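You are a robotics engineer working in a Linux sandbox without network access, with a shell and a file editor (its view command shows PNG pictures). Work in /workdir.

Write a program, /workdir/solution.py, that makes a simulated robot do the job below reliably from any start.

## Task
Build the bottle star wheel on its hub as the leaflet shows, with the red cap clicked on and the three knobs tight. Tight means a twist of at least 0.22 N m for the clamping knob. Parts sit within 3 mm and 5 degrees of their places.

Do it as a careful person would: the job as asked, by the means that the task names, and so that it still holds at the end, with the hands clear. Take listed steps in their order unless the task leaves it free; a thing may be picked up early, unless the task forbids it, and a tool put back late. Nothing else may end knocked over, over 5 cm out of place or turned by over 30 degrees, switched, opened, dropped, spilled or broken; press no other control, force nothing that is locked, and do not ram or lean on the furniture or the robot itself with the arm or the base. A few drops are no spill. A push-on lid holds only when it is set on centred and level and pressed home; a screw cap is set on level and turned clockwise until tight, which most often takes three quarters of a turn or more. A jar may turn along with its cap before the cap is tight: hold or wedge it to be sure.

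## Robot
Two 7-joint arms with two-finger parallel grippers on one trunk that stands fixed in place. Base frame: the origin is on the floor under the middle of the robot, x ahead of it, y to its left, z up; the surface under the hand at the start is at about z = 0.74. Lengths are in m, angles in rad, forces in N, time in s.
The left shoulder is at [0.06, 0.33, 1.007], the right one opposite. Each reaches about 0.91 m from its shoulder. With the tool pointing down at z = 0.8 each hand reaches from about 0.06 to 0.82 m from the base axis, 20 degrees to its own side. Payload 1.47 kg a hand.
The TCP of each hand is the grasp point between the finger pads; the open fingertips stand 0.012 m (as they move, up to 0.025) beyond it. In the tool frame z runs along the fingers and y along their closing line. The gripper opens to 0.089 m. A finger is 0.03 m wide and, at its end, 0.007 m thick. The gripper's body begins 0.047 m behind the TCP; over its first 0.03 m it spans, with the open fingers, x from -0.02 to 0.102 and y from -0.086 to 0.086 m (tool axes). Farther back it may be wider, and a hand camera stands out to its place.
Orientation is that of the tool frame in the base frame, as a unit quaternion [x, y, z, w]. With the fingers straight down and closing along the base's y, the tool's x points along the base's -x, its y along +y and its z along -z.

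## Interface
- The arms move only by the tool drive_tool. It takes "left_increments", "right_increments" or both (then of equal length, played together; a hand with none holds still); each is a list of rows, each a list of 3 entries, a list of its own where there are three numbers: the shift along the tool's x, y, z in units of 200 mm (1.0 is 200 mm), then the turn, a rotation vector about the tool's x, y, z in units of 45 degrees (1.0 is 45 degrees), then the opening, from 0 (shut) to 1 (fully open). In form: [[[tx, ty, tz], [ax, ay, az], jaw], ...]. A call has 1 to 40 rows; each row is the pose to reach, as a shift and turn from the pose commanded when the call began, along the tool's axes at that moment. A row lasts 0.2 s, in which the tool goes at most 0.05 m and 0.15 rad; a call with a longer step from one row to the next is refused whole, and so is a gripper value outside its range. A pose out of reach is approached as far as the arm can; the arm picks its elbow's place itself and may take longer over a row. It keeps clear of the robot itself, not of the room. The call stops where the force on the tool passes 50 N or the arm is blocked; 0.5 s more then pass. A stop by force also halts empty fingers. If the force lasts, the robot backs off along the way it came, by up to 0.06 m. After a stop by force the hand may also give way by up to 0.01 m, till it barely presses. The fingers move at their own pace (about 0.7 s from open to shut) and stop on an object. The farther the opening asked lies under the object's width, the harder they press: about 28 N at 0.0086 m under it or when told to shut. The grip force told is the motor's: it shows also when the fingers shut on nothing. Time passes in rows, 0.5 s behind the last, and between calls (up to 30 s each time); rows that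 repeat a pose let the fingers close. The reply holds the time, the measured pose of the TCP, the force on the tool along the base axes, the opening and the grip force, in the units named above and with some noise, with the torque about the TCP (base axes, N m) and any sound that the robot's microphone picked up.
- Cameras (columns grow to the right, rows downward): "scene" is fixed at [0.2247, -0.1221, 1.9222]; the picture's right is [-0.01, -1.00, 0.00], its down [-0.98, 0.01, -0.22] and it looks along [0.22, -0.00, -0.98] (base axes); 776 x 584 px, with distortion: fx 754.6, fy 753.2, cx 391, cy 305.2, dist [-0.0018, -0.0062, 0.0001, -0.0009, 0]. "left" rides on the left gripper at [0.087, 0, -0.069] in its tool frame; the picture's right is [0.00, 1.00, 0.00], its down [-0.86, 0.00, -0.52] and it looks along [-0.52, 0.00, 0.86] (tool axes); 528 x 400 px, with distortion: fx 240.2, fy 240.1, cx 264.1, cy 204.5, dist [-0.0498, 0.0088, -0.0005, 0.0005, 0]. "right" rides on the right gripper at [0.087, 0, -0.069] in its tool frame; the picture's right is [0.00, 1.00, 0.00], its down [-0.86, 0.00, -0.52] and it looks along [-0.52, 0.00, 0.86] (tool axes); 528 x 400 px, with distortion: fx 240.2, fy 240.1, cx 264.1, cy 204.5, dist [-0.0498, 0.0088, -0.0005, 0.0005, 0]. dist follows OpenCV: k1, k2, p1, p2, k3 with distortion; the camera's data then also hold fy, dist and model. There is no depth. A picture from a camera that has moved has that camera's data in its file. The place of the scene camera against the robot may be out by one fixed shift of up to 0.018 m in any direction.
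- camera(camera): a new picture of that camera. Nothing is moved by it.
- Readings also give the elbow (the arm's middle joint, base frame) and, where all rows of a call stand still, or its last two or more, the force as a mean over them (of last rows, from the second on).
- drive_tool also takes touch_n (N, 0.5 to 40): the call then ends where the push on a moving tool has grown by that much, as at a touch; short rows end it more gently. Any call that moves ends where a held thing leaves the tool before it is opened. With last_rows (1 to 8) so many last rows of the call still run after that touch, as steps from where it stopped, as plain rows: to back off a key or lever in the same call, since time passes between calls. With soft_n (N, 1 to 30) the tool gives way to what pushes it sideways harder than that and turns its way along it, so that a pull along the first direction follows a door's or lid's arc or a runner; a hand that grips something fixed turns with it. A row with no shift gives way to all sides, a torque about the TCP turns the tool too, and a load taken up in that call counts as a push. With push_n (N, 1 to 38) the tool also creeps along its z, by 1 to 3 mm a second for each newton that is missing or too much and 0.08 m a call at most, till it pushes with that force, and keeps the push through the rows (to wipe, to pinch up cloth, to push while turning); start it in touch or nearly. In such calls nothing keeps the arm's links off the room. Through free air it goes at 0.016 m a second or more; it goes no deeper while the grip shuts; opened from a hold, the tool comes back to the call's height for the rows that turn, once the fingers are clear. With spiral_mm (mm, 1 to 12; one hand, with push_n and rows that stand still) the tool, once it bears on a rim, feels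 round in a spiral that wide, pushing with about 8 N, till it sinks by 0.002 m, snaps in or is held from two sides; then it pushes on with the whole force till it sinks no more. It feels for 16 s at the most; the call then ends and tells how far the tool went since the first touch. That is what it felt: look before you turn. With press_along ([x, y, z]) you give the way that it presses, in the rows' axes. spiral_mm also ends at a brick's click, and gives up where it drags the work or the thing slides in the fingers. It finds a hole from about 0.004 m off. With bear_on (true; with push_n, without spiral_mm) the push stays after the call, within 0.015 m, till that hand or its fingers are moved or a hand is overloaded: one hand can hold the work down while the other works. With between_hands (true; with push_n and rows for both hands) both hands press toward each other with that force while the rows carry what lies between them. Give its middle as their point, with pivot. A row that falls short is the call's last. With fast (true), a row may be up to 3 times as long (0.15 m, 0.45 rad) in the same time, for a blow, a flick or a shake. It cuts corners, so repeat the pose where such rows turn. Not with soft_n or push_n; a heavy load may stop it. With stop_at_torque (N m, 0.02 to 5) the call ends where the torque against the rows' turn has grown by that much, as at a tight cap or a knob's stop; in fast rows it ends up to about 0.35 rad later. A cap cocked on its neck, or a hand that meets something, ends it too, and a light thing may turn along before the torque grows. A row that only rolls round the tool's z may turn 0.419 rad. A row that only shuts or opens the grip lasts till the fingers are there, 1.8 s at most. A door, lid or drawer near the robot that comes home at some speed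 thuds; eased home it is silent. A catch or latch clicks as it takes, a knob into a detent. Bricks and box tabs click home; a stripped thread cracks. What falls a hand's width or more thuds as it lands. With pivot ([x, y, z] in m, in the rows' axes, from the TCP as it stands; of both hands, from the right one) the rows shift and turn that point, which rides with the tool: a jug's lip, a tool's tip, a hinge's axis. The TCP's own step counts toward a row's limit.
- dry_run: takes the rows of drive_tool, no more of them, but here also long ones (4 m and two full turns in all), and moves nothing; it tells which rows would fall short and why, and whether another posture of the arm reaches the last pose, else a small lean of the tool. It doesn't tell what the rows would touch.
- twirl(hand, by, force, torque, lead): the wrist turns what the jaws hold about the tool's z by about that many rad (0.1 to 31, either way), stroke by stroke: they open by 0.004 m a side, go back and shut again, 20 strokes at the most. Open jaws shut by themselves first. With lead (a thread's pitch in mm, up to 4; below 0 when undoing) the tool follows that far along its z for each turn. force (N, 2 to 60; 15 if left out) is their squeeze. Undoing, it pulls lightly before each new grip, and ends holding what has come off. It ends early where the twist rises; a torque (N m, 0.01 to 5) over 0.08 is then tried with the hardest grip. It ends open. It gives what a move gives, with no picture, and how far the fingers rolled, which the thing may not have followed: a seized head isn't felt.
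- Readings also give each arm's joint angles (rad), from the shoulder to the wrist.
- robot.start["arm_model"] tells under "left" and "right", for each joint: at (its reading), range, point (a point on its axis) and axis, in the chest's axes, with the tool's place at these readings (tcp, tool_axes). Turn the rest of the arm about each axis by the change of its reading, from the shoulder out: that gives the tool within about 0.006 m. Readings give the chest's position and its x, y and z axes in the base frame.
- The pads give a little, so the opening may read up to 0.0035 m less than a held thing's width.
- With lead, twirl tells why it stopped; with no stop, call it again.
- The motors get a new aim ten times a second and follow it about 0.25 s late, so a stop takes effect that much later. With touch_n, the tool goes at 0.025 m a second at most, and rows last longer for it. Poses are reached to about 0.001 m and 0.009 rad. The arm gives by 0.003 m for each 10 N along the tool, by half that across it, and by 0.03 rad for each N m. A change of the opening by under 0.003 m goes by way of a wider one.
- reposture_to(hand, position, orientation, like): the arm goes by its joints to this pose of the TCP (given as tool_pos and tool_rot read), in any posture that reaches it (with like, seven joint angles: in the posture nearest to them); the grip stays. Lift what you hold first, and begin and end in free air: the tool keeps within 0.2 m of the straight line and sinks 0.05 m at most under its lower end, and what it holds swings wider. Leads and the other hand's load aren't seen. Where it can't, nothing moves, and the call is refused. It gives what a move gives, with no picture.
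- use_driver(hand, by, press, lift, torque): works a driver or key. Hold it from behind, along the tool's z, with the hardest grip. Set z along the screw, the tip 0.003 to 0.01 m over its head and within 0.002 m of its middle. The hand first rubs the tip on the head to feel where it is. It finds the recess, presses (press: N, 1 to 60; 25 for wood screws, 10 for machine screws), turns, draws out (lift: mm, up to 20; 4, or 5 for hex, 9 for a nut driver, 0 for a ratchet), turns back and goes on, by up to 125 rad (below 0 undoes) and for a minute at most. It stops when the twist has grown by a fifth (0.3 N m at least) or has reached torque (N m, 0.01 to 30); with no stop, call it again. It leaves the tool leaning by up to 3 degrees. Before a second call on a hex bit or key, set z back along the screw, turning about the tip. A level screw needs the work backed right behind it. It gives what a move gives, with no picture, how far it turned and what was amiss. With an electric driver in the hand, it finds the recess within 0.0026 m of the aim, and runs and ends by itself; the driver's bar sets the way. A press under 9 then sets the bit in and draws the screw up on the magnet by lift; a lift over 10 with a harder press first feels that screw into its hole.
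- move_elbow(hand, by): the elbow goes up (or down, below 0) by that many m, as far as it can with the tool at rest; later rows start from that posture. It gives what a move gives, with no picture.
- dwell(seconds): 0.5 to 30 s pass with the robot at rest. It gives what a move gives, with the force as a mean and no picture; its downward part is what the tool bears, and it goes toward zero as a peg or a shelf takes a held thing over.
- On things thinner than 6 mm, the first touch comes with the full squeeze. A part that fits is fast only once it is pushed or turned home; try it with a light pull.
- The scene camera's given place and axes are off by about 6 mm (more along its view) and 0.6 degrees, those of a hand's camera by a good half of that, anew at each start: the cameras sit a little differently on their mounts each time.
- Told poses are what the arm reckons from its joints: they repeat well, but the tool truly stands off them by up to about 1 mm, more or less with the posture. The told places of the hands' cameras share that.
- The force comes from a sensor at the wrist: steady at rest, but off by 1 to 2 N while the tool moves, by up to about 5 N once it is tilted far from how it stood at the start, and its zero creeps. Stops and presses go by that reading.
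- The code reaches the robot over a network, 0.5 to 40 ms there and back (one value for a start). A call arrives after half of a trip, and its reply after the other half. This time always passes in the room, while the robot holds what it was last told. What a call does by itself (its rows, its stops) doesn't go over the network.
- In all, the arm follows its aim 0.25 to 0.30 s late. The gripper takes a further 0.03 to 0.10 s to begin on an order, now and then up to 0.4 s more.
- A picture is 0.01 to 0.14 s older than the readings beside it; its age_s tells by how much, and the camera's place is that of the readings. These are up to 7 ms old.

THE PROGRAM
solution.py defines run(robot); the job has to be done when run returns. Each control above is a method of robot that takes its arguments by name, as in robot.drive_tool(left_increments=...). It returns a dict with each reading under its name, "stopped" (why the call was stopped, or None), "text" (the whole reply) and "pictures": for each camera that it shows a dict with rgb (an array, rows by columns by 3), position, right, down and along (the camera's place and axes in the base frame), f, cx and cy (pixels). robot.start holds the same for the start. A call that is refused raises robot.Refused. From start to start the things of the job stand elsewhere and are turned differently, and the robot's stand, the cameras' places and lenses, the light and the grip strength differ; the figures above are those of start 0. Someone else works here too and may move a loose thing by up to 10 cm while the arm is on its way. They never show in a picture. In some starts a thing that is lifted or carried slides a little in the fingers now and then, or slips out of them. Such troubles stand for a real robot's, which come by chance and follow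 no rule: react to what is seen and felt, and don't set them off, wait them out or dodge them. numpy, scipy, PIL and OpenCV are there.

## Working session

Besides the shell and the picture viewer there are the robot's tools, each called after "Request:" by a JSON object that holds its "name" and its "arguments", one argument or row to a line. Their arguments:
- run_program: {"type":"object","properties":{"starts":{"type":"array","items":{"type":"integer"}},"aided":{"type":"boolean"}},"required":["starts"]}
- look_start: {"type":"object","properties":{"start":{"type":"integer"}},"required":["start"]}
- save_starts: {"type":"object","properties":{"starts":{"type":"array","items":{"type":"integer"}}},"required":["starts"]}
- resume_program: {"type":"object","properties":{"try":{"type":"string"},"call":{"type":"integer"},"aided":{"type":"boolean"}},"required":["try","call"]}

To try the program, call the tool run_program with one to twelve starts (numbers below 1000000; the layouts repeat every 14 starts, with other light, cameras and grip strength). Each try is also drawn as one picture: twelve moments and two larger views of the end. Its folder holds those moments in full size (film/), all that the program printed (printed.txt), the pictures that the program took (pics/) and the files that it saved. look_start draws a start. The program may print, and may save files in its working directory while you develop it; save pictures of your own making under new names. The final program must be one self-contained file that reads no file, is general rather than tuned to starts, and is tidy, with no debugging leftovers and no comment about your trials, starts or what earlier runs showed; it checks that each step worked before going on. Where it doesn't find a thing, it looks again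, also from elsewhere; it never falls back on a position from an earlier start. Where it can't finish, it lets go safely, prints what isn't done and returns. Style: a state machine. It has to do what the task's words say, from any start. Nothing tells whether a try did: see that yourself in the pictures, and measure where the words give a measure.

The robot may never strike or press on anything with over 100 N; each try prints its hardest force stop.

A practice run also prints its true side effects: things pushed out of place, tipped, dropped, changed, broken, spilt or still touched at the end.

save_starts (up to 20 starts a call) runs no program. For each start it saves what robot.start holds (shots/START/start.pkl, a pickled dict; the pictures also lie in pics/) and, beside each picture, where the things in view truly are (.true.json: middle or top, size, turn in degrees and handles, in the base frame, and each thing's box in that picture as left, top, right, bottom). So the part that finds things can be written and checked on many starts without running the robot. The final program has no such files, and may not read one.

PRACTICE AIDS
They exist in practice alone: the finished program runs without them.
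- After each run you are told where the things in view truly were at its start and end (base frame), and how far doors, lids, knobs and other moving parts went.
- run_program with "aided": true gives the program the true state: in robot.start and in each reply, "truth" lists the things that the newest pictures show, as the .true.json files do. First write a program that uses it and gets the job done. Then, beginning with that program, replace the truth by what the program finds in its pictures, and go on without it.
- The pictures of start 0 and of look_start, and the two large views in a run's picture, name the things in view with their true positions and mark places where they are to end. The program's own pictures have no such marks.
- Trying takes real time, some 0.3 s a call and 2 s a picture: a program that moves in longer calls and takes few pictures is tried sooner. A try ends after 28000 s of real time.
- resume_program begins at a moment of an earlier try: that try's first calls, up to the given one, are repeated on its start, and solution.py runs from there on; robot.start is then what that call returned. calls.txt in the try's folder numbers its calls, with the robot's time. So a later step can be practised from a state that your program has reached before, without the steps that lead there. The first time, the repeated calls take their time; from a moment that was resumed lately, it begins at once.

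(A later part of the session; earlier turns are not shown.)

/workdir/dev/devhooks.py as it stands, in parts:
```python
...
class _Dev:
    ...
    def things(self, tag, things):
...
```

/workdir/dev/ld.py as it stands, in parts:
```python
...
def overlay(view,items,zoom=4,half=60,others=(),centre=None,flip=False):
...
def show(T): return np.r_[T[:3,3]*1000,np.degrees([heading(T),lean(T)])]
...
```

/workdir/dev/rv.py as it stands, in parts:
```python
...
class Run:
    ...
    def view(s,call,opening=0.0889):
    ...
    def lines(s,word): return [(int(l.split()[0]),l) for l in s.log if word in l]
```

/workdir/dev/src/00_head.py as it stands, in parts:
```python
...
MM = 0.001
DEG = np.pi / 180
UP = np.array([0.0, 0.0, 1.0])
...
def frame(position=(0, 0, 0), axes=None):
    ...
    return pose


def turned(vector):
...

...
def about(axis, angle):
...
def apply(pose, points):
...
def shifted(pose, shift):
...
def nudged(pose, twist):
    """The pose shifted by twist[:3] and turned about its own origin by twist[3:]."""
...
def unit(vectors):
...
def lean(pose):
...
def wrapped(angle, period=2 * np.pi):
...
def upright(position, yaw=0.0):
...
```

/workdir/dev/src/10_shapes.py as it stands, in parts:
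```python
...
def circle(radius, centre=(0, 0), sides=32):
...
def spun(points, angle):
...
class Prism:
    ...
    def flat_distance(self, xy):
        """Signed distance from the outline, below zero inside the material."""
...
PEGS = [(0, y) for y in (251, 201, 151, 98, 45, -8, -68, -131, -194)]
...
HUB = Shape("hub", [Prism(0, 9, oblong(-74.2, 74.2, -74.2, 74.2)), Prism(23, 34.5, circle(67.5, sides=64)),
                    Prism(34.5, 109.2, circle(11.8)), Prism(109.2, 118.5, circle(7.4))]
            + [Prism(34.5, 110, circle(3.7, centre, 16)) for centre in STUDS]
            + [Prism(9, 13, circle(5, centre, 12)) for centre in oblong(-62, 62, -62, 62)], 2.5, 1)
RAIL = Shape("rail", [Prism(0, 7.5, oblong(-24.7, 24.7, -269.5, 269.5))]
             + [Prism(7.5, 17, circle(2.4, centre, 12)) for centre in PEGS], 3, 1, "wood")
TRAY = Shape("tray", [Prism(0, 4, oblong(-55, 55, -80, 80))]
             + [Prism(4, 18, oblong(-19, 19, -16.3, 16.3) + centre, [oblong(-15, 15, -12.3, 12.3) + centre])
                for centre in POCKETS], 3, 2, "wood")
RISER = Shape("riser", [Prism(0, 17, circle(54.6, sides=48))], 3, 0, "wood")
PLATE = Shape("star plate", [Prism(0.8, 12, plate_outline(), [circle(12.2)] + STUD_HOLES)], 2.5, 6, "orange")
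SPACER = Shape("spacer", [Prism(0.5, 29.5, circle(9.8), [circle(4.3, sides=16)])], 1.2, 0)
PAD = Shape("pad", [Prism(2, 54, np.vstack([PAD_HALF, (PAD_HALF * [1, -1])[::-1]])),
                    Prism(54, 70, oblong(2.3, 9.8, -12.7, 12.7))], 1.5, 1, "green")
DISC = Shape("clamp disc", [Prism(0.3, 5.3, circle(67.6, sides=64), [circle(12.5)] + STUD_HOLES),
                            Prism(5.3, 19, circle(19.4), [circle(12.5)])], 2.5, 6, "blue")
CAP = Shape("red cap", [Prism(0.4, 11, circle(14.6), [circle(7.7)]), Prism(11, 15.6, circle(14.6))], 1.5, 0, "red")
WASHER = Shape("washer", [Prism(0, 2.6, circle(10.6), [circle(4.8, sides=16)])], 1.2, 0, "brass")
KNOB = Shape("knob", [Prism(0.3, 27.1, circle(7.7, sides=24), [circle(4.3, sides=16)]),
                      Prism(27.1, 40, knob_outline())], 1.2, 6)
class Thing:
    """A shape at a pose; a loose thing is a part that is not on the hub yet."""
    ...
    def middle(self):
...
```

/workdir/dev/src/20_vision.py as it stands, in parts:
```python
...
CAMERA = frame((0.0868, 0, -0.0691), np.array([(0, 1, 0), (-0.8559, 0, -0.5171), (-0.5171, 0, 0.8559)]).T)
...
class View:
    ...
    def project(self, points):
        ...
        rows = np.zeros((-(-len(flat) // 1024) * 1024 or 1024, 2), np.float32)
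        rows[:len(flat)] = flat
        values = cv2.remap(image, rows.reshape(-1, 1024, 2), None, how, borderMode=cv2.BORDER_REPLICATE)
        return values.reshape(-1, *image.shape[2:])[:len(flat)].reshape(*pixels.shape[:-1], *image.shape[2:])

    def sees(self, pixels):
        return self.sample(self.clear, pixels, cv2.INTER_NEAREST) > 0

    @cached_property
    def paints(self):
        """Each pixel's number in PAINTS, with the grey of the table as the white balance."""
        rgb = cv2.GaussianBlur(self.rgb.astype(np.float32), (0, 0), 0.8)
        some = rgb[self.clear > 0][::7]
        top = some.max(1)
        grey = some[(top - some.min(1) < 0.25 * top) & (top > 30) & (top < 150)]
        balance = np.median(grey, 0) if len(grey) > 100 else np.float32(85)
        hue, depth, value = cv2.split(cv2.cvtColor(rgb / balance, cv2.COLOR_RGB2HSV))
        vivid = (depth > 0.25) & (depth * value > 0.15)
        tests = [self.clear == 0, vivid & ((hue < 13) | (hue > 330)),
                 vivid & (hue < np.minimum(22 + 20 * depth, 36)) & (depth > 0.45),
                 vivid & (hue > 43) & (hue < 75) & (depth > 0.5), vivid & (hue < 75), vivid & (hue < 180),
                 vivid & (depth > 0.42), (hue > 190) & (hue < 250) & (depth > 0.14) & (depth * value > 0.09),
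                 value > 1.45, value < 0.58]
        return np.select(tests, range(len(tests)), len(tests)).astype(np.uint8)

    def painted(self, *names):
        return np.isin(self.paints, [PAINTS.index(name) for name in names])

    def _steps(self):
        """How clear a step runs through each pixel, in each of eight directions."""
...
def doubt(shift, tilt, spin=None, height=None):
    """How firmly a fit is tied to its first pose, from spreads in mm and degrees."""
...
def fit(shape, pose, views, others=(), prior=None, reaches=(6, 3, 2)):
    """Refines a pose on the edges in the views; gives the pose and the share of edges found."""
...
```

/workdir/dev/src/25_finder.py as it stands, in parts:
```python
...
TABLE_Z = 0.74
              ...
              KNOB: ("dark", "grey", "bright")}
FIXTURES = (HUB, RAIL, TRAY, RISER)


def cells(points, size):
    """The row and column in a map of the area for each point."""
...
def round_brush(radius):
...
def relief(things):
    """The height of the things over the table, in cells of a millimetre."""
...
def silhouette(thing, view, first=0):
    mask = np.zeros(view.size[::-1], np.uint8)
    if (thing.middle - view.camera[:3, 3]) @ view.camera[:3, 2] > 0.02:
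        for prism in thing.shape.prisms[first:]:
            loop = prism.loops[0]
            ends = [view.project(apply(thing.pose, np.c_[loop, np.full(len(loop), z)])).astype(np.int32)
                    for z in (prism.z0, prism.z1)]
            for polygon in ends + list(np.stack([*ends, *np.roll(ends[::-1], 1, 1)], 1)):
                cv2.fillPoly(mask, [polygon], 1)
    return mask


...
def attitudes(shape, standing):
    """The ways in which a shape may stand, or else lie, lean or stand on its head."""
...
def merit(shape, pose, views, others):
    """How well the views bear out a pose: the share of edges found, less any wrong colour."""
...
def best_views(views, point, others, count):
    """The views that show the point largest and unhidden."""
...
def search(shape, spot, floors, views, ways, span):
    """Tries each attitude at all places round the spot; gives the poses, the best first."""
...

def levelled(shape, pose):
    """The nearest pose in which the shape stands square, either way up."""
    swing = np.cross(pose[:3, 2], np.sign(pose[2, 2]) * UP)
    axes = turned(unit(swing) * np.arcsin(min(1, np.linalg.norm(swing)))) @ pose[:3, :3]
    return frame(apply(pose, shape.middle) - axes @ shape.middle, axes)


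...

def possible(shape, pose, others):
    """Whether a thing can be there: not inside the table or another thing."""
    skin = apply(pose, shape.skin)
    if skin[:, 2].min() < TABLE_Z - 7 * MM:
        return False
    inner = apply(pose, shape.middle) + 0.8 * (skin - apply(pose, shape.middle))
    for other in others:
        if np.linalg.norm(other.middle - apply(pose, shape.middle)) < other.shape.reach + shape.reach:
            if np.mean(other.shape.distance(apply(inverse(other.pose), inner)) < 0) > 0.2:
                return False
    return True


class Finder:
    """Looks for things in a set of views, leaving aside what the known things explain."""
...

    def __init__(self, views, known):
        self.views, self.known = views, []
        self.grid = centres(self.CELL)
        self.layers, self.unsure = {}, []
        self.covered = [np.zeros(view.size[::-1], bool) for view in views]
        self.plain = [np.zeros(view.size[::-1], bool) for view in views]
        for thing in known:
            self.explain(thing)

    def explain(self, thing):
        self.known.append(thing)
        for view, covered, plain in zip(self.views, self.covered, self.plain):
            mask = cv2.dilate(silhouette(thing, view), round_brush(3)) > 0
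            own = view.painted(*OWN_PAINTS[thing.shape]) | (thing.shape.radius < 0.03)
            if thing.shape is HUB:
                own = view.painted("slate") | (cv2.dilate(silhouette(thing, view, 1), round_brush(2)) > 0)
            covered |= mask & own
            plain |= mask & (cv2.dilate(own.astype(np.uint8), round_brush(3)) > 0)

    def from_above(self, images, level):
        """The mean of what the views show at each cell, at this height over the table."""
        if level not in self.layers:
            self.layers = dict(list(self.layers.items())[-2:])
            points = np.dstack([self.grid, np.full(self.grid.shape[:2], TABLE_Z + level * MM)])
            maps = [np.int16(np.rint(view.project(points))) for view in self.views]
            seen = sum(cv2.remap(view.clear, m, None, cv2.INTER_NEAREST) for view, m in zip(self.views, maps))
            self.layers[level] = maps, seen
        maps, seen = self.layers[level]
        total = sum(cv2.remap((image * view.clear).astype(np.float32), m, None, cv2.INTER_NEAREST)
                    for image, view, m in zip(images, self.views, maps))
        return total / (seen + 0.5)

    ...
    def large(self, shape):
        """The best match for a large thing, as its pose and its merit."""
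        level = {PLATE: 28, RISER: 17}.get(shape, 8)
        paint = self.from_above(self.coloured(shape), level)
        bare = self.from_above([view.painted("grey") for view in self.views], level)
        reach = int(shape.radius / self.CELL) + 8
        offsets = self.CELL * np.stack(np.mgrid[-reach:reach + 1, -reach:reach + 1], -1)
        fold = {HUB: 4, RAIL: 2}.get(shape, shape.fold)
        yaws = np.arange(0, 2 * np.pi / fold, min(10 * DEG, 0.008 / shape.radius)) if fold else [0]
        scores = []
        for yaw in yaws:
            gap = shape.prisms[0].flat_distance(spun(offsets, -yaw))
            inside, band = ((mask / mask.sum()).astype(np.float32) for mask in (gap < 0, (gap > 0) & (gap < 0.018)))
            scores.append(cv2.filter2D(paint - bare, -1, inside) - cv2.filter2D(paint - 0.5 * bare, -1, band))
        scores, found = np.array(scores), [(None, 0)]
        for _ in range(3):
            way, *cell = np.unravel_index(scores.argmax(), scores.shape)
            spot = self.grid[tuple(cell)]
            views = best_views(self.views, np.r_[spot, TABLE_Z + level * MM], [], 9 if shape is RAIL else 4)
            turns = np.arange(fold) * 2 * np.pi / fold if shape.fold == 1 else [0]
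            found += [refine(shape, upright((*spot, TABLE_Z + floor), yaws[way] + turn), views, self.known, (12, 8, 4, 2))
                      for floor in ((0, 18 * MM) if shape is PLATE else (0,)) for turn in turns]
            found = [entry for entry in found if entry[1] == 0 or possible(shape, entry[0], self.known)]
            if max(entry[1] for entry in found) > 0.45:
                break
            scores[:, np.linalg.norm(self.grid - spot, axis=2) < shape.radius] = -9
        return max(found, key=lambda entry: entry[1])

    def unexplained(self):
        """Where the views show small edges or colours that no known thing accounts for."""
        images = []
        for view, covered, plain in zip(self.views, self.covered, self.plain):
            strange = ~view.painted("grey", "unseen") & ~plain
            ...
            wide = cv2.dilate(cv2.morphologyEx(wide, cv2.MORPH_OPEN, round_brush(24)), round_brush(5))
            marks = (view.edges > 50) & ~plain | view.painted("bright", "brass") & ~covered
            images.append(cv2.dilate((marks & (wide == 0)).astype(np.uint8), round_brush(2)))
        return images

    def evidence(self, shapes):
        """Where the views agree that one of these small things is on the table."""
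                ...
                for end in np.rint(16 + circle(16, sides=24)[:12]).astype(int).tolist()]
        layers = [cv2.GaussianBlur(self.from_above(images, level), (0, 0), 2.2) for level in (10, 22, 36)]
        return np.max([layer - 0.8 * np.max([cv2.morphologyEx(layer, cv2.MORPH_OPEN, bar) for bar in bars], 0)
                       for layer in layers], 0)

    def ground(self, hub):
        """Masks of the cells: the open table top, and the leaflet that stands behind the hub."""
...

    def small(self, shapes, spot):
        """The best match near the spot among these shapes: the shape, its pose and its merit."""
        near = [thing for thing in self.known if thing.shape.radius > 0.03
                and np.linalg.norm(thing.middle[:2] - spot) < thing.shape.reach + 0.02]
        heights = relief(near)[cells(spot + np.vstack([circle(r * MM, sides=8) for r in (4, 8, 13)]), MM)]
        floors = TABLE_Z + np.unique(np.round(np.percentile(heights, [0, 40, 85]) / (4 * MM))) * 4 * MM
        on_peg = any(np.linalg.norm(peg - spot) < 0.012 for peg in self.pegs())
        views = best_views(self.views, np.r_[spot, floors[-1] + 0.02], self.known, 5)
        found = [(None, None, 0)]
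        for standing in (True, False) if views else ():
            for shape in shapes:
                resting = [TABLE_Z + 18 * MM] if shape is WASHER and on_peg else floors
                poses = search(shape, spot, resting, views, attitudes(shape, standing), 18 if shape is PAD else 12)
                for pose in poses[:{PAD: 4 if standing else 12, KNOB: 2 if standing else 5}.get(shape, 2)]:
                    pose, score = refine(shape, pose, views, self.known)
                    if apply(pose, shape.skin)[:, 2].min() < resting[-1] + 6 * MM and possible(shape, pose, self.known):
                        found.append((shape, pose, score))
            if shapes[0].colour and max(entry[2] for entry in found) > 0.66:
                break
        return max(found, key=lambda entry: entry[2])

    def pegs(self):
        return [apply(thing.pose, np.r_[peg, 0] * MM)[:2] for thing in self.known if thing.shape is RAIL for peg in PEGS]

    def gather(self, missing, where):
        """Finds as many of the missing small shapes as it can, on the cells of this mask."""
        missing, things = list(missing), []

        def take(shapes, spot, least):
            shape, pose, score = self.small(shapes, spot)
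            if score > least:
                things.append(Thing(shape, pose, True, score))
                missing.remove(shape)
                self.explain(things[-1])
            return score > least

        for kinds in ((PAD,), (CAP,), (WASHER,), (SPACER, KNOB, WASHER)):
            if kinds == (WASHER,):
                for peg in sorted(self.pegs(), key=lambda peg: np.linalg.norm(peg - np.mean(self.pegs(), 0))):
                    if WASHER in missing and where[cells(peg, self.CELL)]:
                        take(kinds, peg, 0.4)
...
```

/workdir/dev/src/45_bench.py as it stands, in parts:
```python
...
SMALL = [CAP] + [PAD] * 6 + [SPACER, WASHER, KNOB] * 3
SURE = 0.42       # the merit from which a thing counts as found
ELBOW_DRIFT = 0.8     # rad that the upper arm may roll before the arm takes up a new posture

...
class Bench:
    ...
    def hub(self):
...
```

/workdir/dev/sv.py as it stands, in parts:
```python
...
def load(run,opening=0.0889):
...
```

View /workdir/runs/019_start40/film.png

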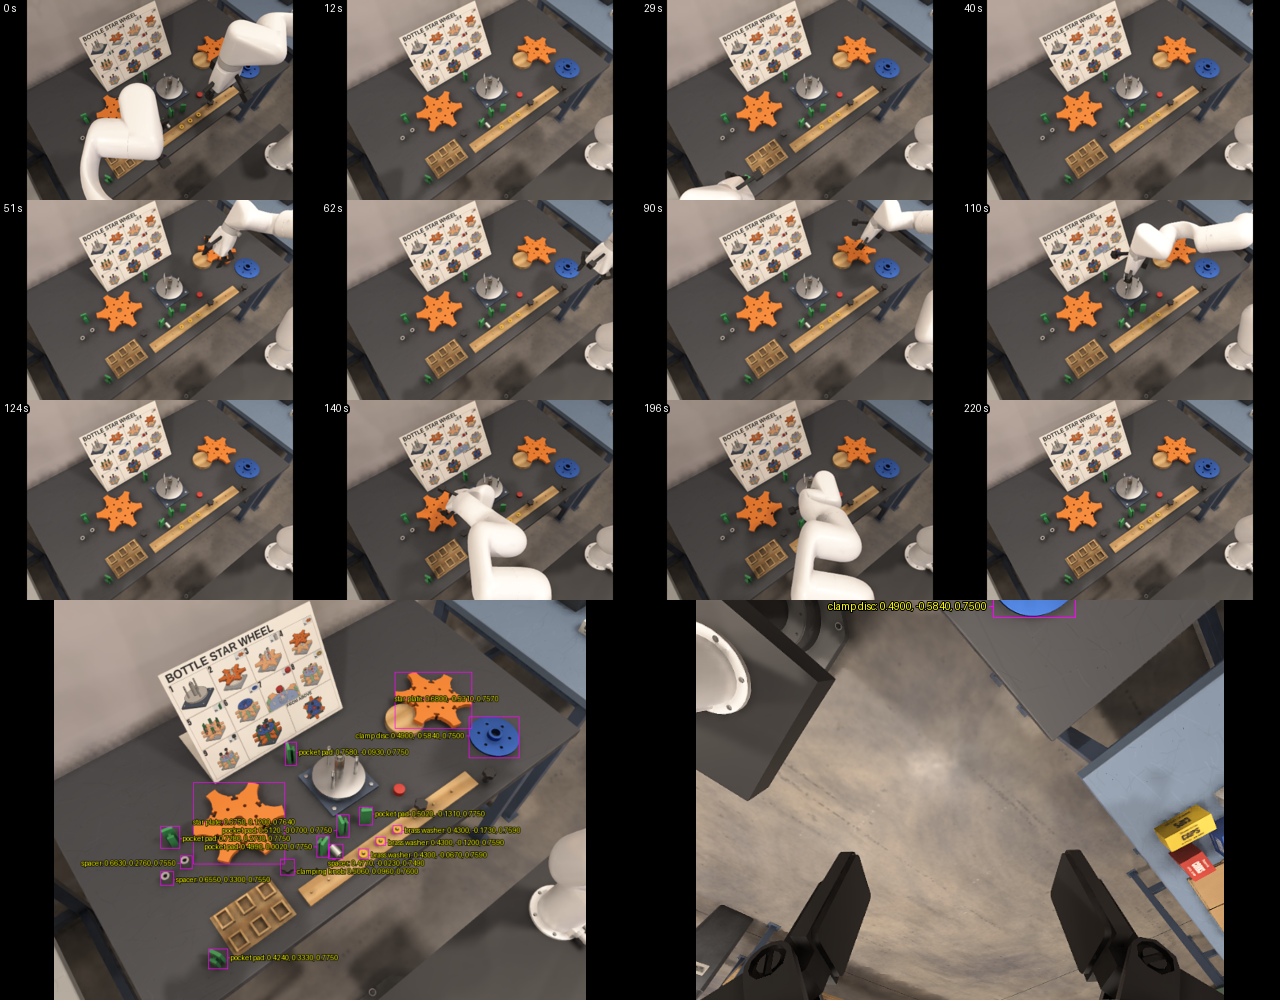

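```bash
cd /workdir; python3 - <<'E'
p='dev/src/25_finder.py'; s=open(p).read()
old=s[s.index("        yaws = np.arange(0, 2 * np.pi / fold"):s.index("            views = best_views(self.views, np.r_[spot, TABLE_Z + level * MM]")]
new='''        scores, yaws, found = np.full(paint.shape, -9.0), np.zeros(paint.shape), [(None, 0)]
        for yaw in np.arange(0, 2 * np.pi / fold, min(10 * DEG, 0.008 / shape.radius)) if fold else [0]:
            gap = shape.prisms[0].flat_distance(spun(offsets, -yaw))
            inside, band = ((mask / mask.sum()).astype(np.float32) for mask in (gap < 0, (gap > 0) & (gap < 0.018)))
            score = cv2.filter2D(paint - bare, -1, inside) - cv2.filter2D(paint - 0.5 * bare, -1, band)
            scores, yaws = np.maximum(scores, score), np.where(score > scores, yaw, yaws)
        for _ in range(3):
            cell = np.unravel_index(scores.argmax(), scores.shape)
            spot = self.grid[cell]
'''
s=s.replace(old,new).replace("yaws[way] + turn","yaws[cell] + turn").replace("scores[:, np.linalg.norm(self.grid - spot, axis=2) < shape.radius] = -9","scores[np.linalg.norm(self.grid - spot, axis=2) < shape.radius] = -9")
open(p,'w').write(s)
E
cat > dev/replay.py <<'E'
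# offline replay of the survey's finder on a run's sweep pictures
exec(open('/workdir/dev/rv.py').read())
import resource,re
def rss(): return resource.getrusage(resource.RUSAGE_SELF).ru_maxrss//1024
def nums(l): return [np.array(x.split(),float) for x in re.findall(r'\[([^\]]*)\]',l)]
def sweep_views(R):
    """sweep views with mounts and offsets from the log, and the hub"""
    first=R.lines(' large ')[0][0]; V=[R.view(c) for c in R.files if c<=first]
    for c,l in R.lines('calibrated'): R.mounts[l.split()[3]]=nudged(CAMERA,nums(l)[0]*1e-3)
    seen={l.split()[4]:nums(l)[0][:3]*1e-3 for c,l in R.lines('hub seen')}; hub=np.r_[np.mean(list(seen.values()),0)[:2],0.74]
    for v in V: v.tool=shifted(v.tool,hub-seen.get(v.hand,hub))
    return V,Thing(HUB,upright(hub))
def large_of(V,hub):
    F=Finder(V,[hub]); things=[hub]
    for sh in (PLATE,PLATE,DISC,RAIL,TRAY,RISER,RISER):
        P,m=F.large(sh)
        if m>0.35: things.append(Thing(sh,P,sh not in FIXTURES,m)); F.explain(things[-1])
    return F,things
if __name__=='__main__':
  for name in sys.argv[1:]:
    R=Run(name); V,hub=sweep_views(R); t0=time.time(); F,things=large_of(V,hub)
    top,wall=F.ground(hub.middle)
    things+=F.gather(SMALL,cv2.dilate(np.uint8(top),round_brush(4))>0)
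    print(name,rss(),'%.0fs'%(time.time()-t0),' '.join('%s:%.2f'%(t.shape.name[:3],t.merit) for t in things),flush=True)
    pickle.dump(([(t.shape.name,t.pose,t.loose,t.merit) for t in things],top,wall),open(f'/workdir/dev/cache/r_{name}.pkl','wb'))
E
cat > /tmp/v3.py <<'E'
__name__='x'; exec(open('/workdir/dev/replay.py').read())
R=Run('019_start40'); V,hub=sweep_views(R); F,things=large_of(V,hub); print(rss())
top,wall=F.ground(hub.middle); where=cv2.dilate(np.uint8(top),round_brush(4))>0
things+=F.gather([CAP]+[PAD]*6+[WASHER]*3,where)
ev=F.evidence((SPACER,KNOB,WASHER)); print(rss())
im=np.dstack([np.clip(ev*600,0,255),where*60,wall*120]).astype(np.uint8)[::-1,::-1]
im=cv2.resize(im,None,fx=2,fy=2,interpolation=cv2.INTER_NEAREST)
p=np.array([0.445,-0.30,0.77]); vs=best_views(V,p,[],5)
row=np.hstack([overlay(v,[],zoom=3,half=39,centre=v.project(p)) for v in vs])
un=F.unexplained()
row2=[]
for v in vs:
    u=un[V.index(v)]; keep=v.rgb; v.rgb=np.dstack([u*255,F.plain[V.index(v)]*120,v.painted('dark')*255]).astype(np.uint8); row2.append(overlay(v,[],zoom=3,half=39,centre=v.project(p))); v.rgb=keep
out=np.zeros((534+468,1170,3),np.uint8); out[:534,:1166]=im; out[534:768]=row; out[768:]=np.hstack(row2)
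cv2.imwrite('view/a.png',out[...,::-1])
E
OMP_NUM_THREADS=1 python3 /tmp/v3.py
```

```text
321
369
```

View /workdir/view/a.png

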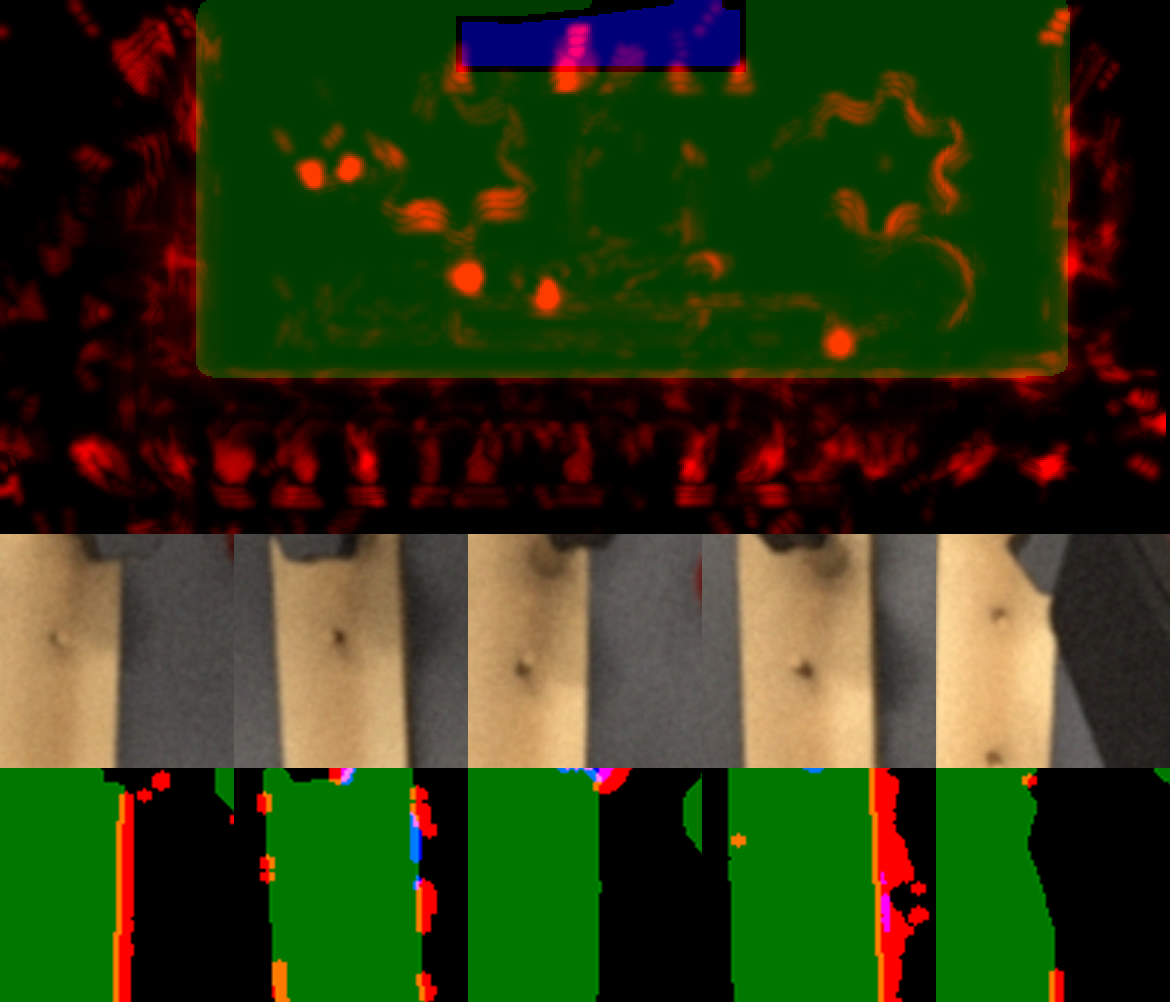

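```bash
cd /workdir; python3 - <<'E'
p='dev/src/25_finder.py'; s=open(p).read()
s=s.replace('''        self.covered = [np.zeros(view.size[::-1], bool) for view in views]
        self.plain = [np.zeros(view.size[::-1], bool) for view in views]
''','''        self.covered, self.plain, self.taken = ([np.zeros(view.size[::-1], bool) for view in views] for _ in range(3))
''')
s=s.replace('''        self.known.append(thing)
        for view, covered, plain in zip(self.views, self.covered, self.plain):
            mask = cv2.dilate(silhouette(thing, view), round_brush(3)) > 0
''','''        """Marks the pixels that the thing takes up, those in which it shows, and their surroundings."""
        self.known.append(thing)
        for view, covered, plain, taken in zip(self.views, self.covered, self.plain, self.taken):
            mask = silhouette(thing, view)
            taken |= cv2.erode(mask, round_brush(2)) * bool(thing.shape.colour) > 0
            mask = cv2.dilate(mask, round_brush(3)) > 0
''')
s=s.replace('''        for view, covered, plain in zip(self.views, self.covered, self.plain):
            strange =''','''        for view, covered, plain, taken in zip(self.views, self.covered, self.plain, self.taken):
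            strange =''')
s=s.replace('''marks = (view.edges > 50) & ~plain | view.painted("bright", "brass") & ~covered''','''marks = ((view.edges > 50) | taken) & ~plain | view.painted("bright", "brass") & ~covered''')
s=s.replace('''            for polygon in ends + list(np.stack([*ends, *np.roll(ends[::-1], 1, 1)], 1)):''','''            for polygon in ends + list(np.stack([*ends, *np.roll(ends[::-1], 1, 1)], 1)):''')
open(p,'w').write(s)
E
sed -i 's/p=np.array(\[0.445,-0.30,0.77\])/p=np.array([0.44,-0.255,0.775])/' /tmp/v3.py; OMP_NUM_THREADS=1 python3 /tmp/v3.py
```

```text
327
376
```

View /workdir/view/a.png

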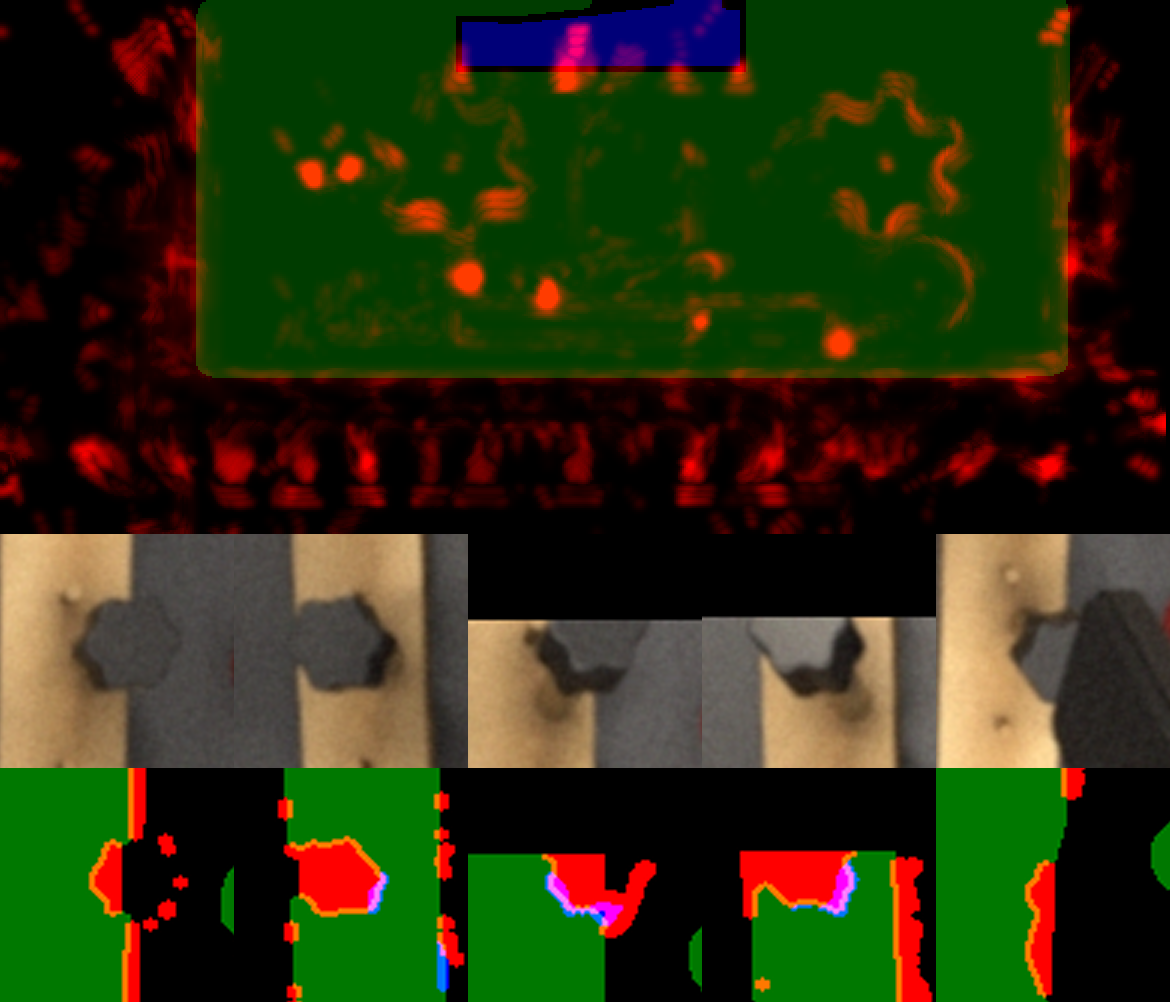

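```bash
cd /workdir; python3 - <<'E'
p='dev/src/25_finder.py'; s=open(p).read()

# levelled / refine: lying things too
old=s[s.index("def levelled(shape, pose):"):s.index("def possible(")]
new='''def squared(shape, pose):
    """The nearest pose in which the shape stands square, either way up, or lies level."""
    angle = wrapped(lean(pose), np.pi / 2)
    axes = turned(unit(np.cross(pose[:3, 2], UP)) * angle) @ pose[:3, :3]
    return frame(apply(pose, shape.middle) - axes @ shape.middle, axes)


def refine(shape, pose, views, others, reaches=(4, 2)):
    """Fits a pose, square to the table unless a lean fits clearly better; gives it and its merit."""
    prior = doubt(5, 0.02, 10, 1 if shape is HUB else 0.1) if shape in FIXTURES else doubt(5, 10)
    pose = fit(shape, pose, views, others, prior, reaches)[0]
    found = [(pose, merit(shape, pose, views, others))]
    if shape not in FIXTURES and abs(wrapped(lean(pose), np.pi / 2)) < min(12 * DEG, 2.5 * MM / shape.reach):
        pose = fit(shape, squared(shape, pose), views, others, doubt(3, 0.05, 5), (2,))[0]
        found.append((pose, merit(shape, pose, views, others) + 0.02))
    return max(found, key=lambda entry: entry[1])


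def lookalikes(shape, pose):
    """Other poses in which a pad or a knob that does not stand would look much the same."""
    if shape is KNOB:
        return [pose @ about("z", angle * DEG) for angle in (20, 40)]
    ends = [frame((0, 0, height)) @ about("x", np.pi) for height in (0.040, 0.056, 0.072)]
    ends += [frame((0, 0, height)) for height in (-0.016, 0, 0.016)]
    return [pose @ end @ about("z", angle) for end in ends for angle in (0, np.pi)] if shape is PAD else []


'''
s=s.replace(old,new)

s=s.replace('''    def __init__(self, views, known):
        self.views, self.known = views, []
''','''    def __init__(self, views, known, hints=()):
        self.views, self.known, self.hints = views, [], hints
''')

old=s[s.index("    def from_above(self, images, level):"):s.index("            maps = [np.int16")]
new='''    @cached_property
    def decks(self):
        """The height of the broad raised tops on which a part may have come to lie."""
        heights = relief([thing for thing in self.known if thing.shape in (HUB, PLATE, DISC)])[cells(self.grid, MM)]
        for change in (cv2.MORPH_CLOSE, cv2.MORPH_OPEN):
            heights = cv2.morphologyEx(heights, change, round_brush(7 if change == cv2.MORPH_OPEN else 4))
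        return heights * (heights > 0.02)

    def from_above(self, images, level, raised=False):
        """The mean of what the views show at each cell, at this height over the table or the decks."""
        if (level, raised) not in self.layers:
            self.layers = dict(list(self.layers.items())[-2:])
            points = np.dstack([self.grid, np.full(self.grid.shape[:2], TABLE_Z + level * MM + (self.decks if raised else 0))])
'''
s=s.replace(old,new).replace("self.layers[level] = maps, seen","self.layers[level, raised] = maps, seen").replace("maps, seen = self.layers[level]","maps, seen = self.layers[level, raised]")
s=s.replace("self.from_above(images, level), (0, 0), 2.2)","self.from_above(images, level, True), (0, 0), 2.2)")

old=s[s.index("    def small(self, shapes, spot):"):]
new='''    def small(self, shapes, spot):
        """The best match near the spot among these shapes, as a loose thing, or None."""
        near = [thing for thing in self.known if thing.shape.radius > 0.03
                and np.linalg.norm(thing.middle[:2] - spot) < thing.shape.reach + 0.02]
        heights = relief(near)[cells(spot + np.vstack([circle(r * MM, sides=8) for r in (4, 8, 13)]), MM)]
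        floors = TABLE_Z + np.unique(np.round(np.percentile(heights, [0, 40, 85]) / (4 * MM))) * 4 * MM
        on_peg = any(np.linalg.norm(peg - spot) < 0.012 for peg in self.pegs())
        views = best_views(self.views, np.r_[spot, floors[-1] + 0.02], self.known, 5)
        found = []

        def consider(shape, poses, highest=np.inf):
            for pose in poses:
                pose, score = refine(shape, pose, views, self.known)
                if apply(pose, shape.skin)[:, 2].min() < highest and possible(shape, pose, self.known):
                    found.append(Thing(shape, pose, True, score))
            found.sort(key=lambda thing: -thing.merit)

        for hint in self.hints if views else ():
            if hint.shape in shapes and np.linalg.norm(hint.middle[:2] - spot) < hint.shape.reach:
                consider(hint.shape, [hint.pose])
        for standing in (True, False) if views else ():
            for shape in shapes:
                resting = [TABLE_Z + 18 * MM] if shape is WASHER and on_peg else floors
                poses = search(shape, spot, resting, views, attitudes(shape, standing), 18 if shape is PAD else 12)
                count = {PAD: 4 if standing else 12, KNOB: 2 if standing else 5}.get(shape, 2)
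                consider(shape, poses[:count], resting[-1] + 6 * MM)
            if shapes[0].colour and found and found[0].merit > 0.66:
                break
        if found and found[0].merit > 0.25 and lean(found[0].pose) > 12 * DEG:
            consider(found[0].shape, lookalikes(found[0].shape, found[0].pose), floors[-1] + 6 * MM)
        return found[0] if found else None

    def pegs(self):
        return [apply(thing.pose, np.r_[peg, 0] * MM)[:2] for thing in self.known if thing.shape is RAIL for peg in PEGS]

    def spots(self, shapes, where):
        """Where to look for these shapes, the likeliest places first."""
        if shapes == (WASHER,):
            yield from sorted(self.pegs(), key=lambda peg: np.linalg.norm(peg - np.mean(self.pegs(), 0)))
            return
        allowed, count = where.copy(), None
        while True:
            if count != len(self.known):
                evidence, count = self.evidence(shapes), len(self.known)
            if (evidence * allowed).max() < 0.1:
                return
            spot = self.grid.reshape(-1, 2)[(evidence * allowed).argmax()]
            allowed[np.linalg.norm(self.grid - spot, axis=2) < 0.016] = False
            yield spot

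    def gather(self, missing, where):
        """Finds as many of the missing small shapes as it can, on the cells of this mask."""
        missing, things = list(missing), []

        def take(thing):
            things.append(thing)
            missing.remove(thing.shape)
            self.explain(thing)

        for kinds in ((PAD,), (CAP,), (WASHER,), (SPACER, KNOB, WASHER)):
            doubtful = []
            for spot in self.spots(kinds, where) if set(kinds) & set(missing) else ():
                wanted = [shape for shape in kinds if shape in missing]
                if not wanted or len(doubtful) == 12:
                    break
                thing = self.small(wanted, spot) if where[cells(spot, self.CELL)] else None
                if thing and not where[cells(thing.middle, self.CELL)]:
                    thing = None
                if thing and thing.merit > SURE:
                    take(thing)
                elif kinds != (WASHER,):
                    doubtful.append((thing.merit if thing else 0, thing, spot))
            for score, thing, spot in sorted(doubtful, key=lambda entry: -entry[0]):
                if score > LIKELY and thing.shape in missing and possible(thing.shape, thing.pose, self.known):
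                    take(thing)
                elif set(kinds) & set(missing):
                    self.unsure.append(spot)
        return things
'''
s=s.replace(old,new)
s=s.replace('''FIXTURES = (HUB, RAIL, TRAY, RISER)
''','''FIXTURES = (HUB, RAIL, TRAY, RISER)
SURE, LIKELY = 0.42, 0.3      # merits from which a thing counts as found, and as worth a closer look
''')
open(p,'w').write(s)
p='dev/src/45_bench.py'; s=open(p).read()
s=s.replace("SURE = 0.42       # the merit from which a thing counts as found\n","")
open(p,'w').write(s)
E
cat > dev/prep.sh <<'E'
#!/bin/bash
# prep.sh script args... : split args over two processes
export OMP_NUM_THREADS=1 OPENBLAS_NUM_THREADS=1; cd /workdir; s=$1; shift; a=(); b=(); i=0
for x in "$@"; do if (( i++ % 2 )); then b+=($x); else a+=($x); fi; done
python3 $s "${a[@]}" > /tmp/o1 2>&1 & python3 $s "${b[@]}" > /tmp/o2 2>&1; wait; cat /tmp/o1 /tmp/o2 | tr -s ' '
E
chmod +x dev/prep.sh; time dev/prep.sh dev/replay.py 019_start{28,31,35,36,37,38,39,40,41} 017_start{15,16,18,19,20}
```

```text
019_start28 380 44s hub:1.00 sta:0.80 sta:0.71 cla:0.55 rai:0.63 tra:0.60 ris:0.67 pad:0.67 pad:0.70 pad:0.67 pad:0.70 pad:0.47 pad:0.71 red:0.82 was:0.70 was:0.66 was:0.74 spa:0.64 spa:0.66 spa:0.62 kno:0.50 kno:0.43 kno:0.42
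019_start35 539 33s hub:1.00 sta:0.85 sta:0.78 cla:0.58 rai:0.72 tra:0.73 ris:0.81 pad:0.69 pad:0.71 pad:0.76 pad:0.56 pad:0.70 pad:0.69 red:0.80 was:0.73 was:0.73 was:0.73 kno:0.48 spa:0.71 spa:0.69 kno:0.55 kno:0.55 spa:0.72
019_start37 539 27s hub:1.00 sta:0.74 sta:0.83 cla:0.73 rai:0.67 tra:0.69 ris:0.82 pad:0.74 pad:0.71 pad:0.70 pad:0.74 pad:0.68 pad:0.72 red:0.82 was:0.72 was:0.66 was:0.74 spa:0.68 spa:0.71 kno:0.62 kno:0.43 kno:0.44 spa:0.70
019_start39 539 28s hub:1.00 sta:0.84 sta:0.79 cla:0.80 rai:0.68 tra:0.69 ris:0.84 ris:0.45 pad:0.69 pad:0.71 pad:0.72 pad:0.79 pad:0.70 pad:0.81 red:0.89 was:0.75 was:0.72 was:0.72 spa:0.68 kno:0.54 spa:0.63 kno:0.68 spa:0.61 kno:0.43
019_start41 540 41s hub:1.00 sta:0.76 sta:0.76 cla:0.60 rai:0.65 tra:0.62 ris:0.76 pad:0.57 pad:0.65 pad:0.67 pad:0.62 pad:0.67 pad:0.68 red:0.83 was:0.76 was:0.73 was:0.79 spa:0.71 spa:0.48 spa:0.53 kno:0.50 kno:0.51 kno:0.52
017_start16 540 32s hub:1.00 sta:0.84 sta:0.68 cla:0.75 rai:0.70 tra:0.73 ris:0.52 pad:0.73 pad:0.75 pad:0.69 pad:0.75 pad:0.71 pad:0.74 red:0.77 was:0.70 was:0.76 was:0.75 spa:0.64 spa:0.80 kno:0.52 kno:0.46 spa:0.66 kno:0.59
017_start19 541 30s hub:1.00 sta:0.82 sta:0.82 cla:0.81 rai:0.70 tra:0.70 ris:0.83 pad:0.68 pad:0.73 pad:0.67 pad:0.68 pad:0.65 pad:0.68 red:0.84 was:0.75 was:0.79 was:0.74 spa:0.71 kno:0.65 spa:0.63 spa:0.69 kno:0.59 kno:0.62
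019_start31 383 29s hub:1.00 sta:0.85 sta:0.84 cla:0.81 rai:0.79 tra:0.71 ris:0.89 pad:0.68 pad:0.71 pad:0.75 pad:0.76 pad:0.76 pad:0.72 red:0.91 was:0.77 was:0.77 was:0.80 spa:0.66 spa:0.73 spa:0.75 kno:0.70 kno:0.65 kno:0.69
019_start36 534 26s hub:1.00 sta:0.85 sta:0.81 cla:0.80 rai:0.75 tra:0.75 ris:0.84 pad:0.70 pad:0.81 pad:0.79 pad:0.79 pad:0.77 pad:0.74 red:0.91 was:0.77 was:0.79 was:0.77 spa:0.74 spa:0.70 kno:0.58 spa:0.77 kno:0.59 kno:0.63
019_start38 540 59s hub:1.00 sta:0.68 sta:0.74 cla:0.71 rai:0.54 tra:0.48 ris:0.77 ris:0.57 pad:0.60 pad:0.66 pad:0.61 pad:0.60 pad:0.67 pad:0.65 red:0.70 was:0.49 was:0.68 was:0.52 kno:0.53 spa:0.47 spa:0.57 spa:0.57 kno:0.55 kno:0.43
019_start40 540 52s hub:1.00 sta:0.72 sta:0.72 cla:0.74 rai:0.53 tra:0.68 ris:0.74 pad:0.49 pad:0.64 pad:0.64 pad:0.52 pad:0.49 pad:0.73 red:0.78 was:0.54 was:0.75 was:0.57 spa:0.44 spa:0.57 spa:0.55 kno:0.55 kno:0.52 kno:0.65
017_start15 540 41s hub:1.00 sta:0.80 sta:0.75 cla:0.75 rai:0.68 tra:0.56 pad:0.60 pad:0.65 pad:0.66 pad:0.71 pad:0.72 pad:0.59 red:0.78 was:0.73 was:0.74 was:0.71 spa:0.61 spa:0.66 spa:0.67 kno:0.58 kno:0.51 kno:0.62
017_start18 540 30s hub:1.00 sta:0.81 sta:0.75 cla:0.75 rai:0.64 tra:0.71 ris:0.62 pad:0.68 pad:0.68 pad:0.62 pad:0.75 pad:0.73 pad:0.75 red:0.85 was:0.68 was:0.69 was:0.73 spa:0.66 kno:0.54 spa:0.67 spa:0.71 kno:0.52 kno:0.51
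017_start20 540 24s hub:1.00 sta:0.80 sta:0.74 cla:0.83 rai:0.76 tra:0.71 ris:0.82 ris:0.82 pad:0.74 pad:0.75 pad:0.77 pad:0.73 pad:0.75 pad:0.68 red:0.86 was:0.77 was:0.73 was:0.80 spa:0.54 spa:0.71 spa:0.76 kno:0.64 kno:0.68 kno:0.69
real	4m25.833s
user	8m10.713s
sys	0m2.203s
```

```bash
cd /workdir; cat > /tmp/v4.py <<'E'
__name__='x'; exec(open('/workdir/dev/replay.py').read())
NAMES={'pad':'pocket pad','washer':'brass washer','knob':'clamping knob'}
def truth(L):
    out=[]
    for f in glob.glob(f'/workdir/shots/{L}/pics/*.true.json'):
        d=json.load(open(f)); out+=d if isinstance(d,list) else d.get('things',[])
    return out
rows=[]
for f in sorted(glob.glob('dev/cache/r_*.pkl')):
    name=f[12:-4]; R=Run(name); L=R.start%14; T=[Thing(SHAPES[n],p,l,m) for n,p,l,m in pickle.load(open(f,'rb'))[0]]; tr=truth(L); V=None; worst=0
    for t in T:
        c=[x for x in tr if x['name']==NAMES.get(t.shape.name,t.shape.name)]
        if c:
            x=min(c,key=lambda x:np.linalg.norm(x['centre']-t.middle)); d=(t.middle-x['centre'])*1e3
            if t.shape is not KNOB or np.linalg.norm(d)<30:
                if np.linalg.norm(d)>4 or abs(x['tilt']-lean(t.pose)/DEG)>6: print(name,L,t.shape.name,d.round(1),x['tilt'],round(lean(t.pose)/DEG))
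        if t.shape in SMALL and (lean(t.pose)>0.1 or t.merit<0.44):
            V=V or sweep_views(R)[0]; vs=best_views(V,t.middle,[],2); print('  pic',len(rows),name,L,t.shape.name,show(t.pose).round(),'%.2f'%t.merit)
            rows.append(np.hstack([overlay(v,[(t.shape,t.pose)],zoom=3,half=33) for v in vs]))
while len(rows)%3: rows.append(0*rows[0])
cv2.imwrite('view/a.png',np.vstack([np.hstack(rows[i:i+3]) for i in range(0,len(rows),3)])[...,::-1])
E
python3 /tmp/v4.py | tr -s ' '
```

```text
 pic 0 017_start15 1 pad [354. 35. 750. 46. 90.] 0.60
 pic 1 017_start16 2 pad [436. 308. 751. 52. 90.] 0.75
 pic 2 017_start19 5 knob [730. 68. 780. 148. 180.] 0.65
 pic 3 017_start20 6 spacer [ 419. -297. 749. -89. 90.] 0.54
019_start28 0 pad [ 3. -1.9 2. ] 62 63
 pic 4 019_start28 0 pad [341. 103. 750. 0. 63.] 0.47
 pic 5 019_start28 0 red cap [ 297. -353. 744. 4. 18.] 0.82
 pic 6 019_start28 0 knob [ 516. -354. 781. 71. 137.] 0.50
 pic 7 019_start28 0 knob [638. -48. 740. 3. 0.] 0.43
 pic 8 019_start28 0 knob [ 523. -323. 746. -139. 71.] 0.42
 pic 9 019_start35 7 pad [ 391. 233. 751. -177. 85.] 0.56
 pic 10 019_start35 7 knob [648. -85. 754. 73. 90.] 0.48
 pic 11 019_start37 9 knob [424. -58. 740. 55. 0.] 0.43
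019_start38 10 pad [-0.1 3.4 2.8] 0 0
019_start38 10 pad [0.1 2.7 3.4] 0 0
019_start38 10 washer [-0.5 1.1 0.7] 0 17
 pic 12 019_start38 10 washer [329. -19. 759. -1. 17.] 0.49
 pic 13 019_start38 10 knob [ 438. -236. 780. -110. 180.] 0.53
 pic 14 019_start38 10 knob [ 493. -164. 780. -157. 180.] 0.55
 pic 15 019_start38 10 knob [ 870. 107. 779. -142. 132.] 0.43
019_start39 11 spacer [-31.4 229. -9.1] 0 0
 pic 16 019_start39 11 knob [ 259. -250. 745. 49. 0.] 0.43
 pic 17 019_start40 12 spacer [462. -25. 750. 98. 90.] 0.44
 pic 18 019_start41 13 pad [355. 122. 749. 62. 90.] 0.57Traceback (most recent call last):
  File "/tmp/v4.py", line 21, in <module>
    cv2.imwrite('view/a.png',np.vstack([np.hstack(rows[i:i+3]) for i in range(0,len(rows),3)])[...,::-1])
                             ~~~~~~~~~^^^^^^^^^^^^^^^^^^^^^^^^^^^^^^^^^^^^^^^^^^^^^^^^^^^^^^^^
    return _nx.concatenate(arrs, 0, dtype=dtype, casting=casting)
           ~~~~~~~~~~~~~~~^^^^^^^^^^^^^^^^^^^^^^^^^^^^^^^^^^^^^^^
ValueError: all the input array dimensions except for the concatenation axis must match exactly, but along dimension 1, the array at index 0 has size 1188 and the array at index 5 has size 990
```

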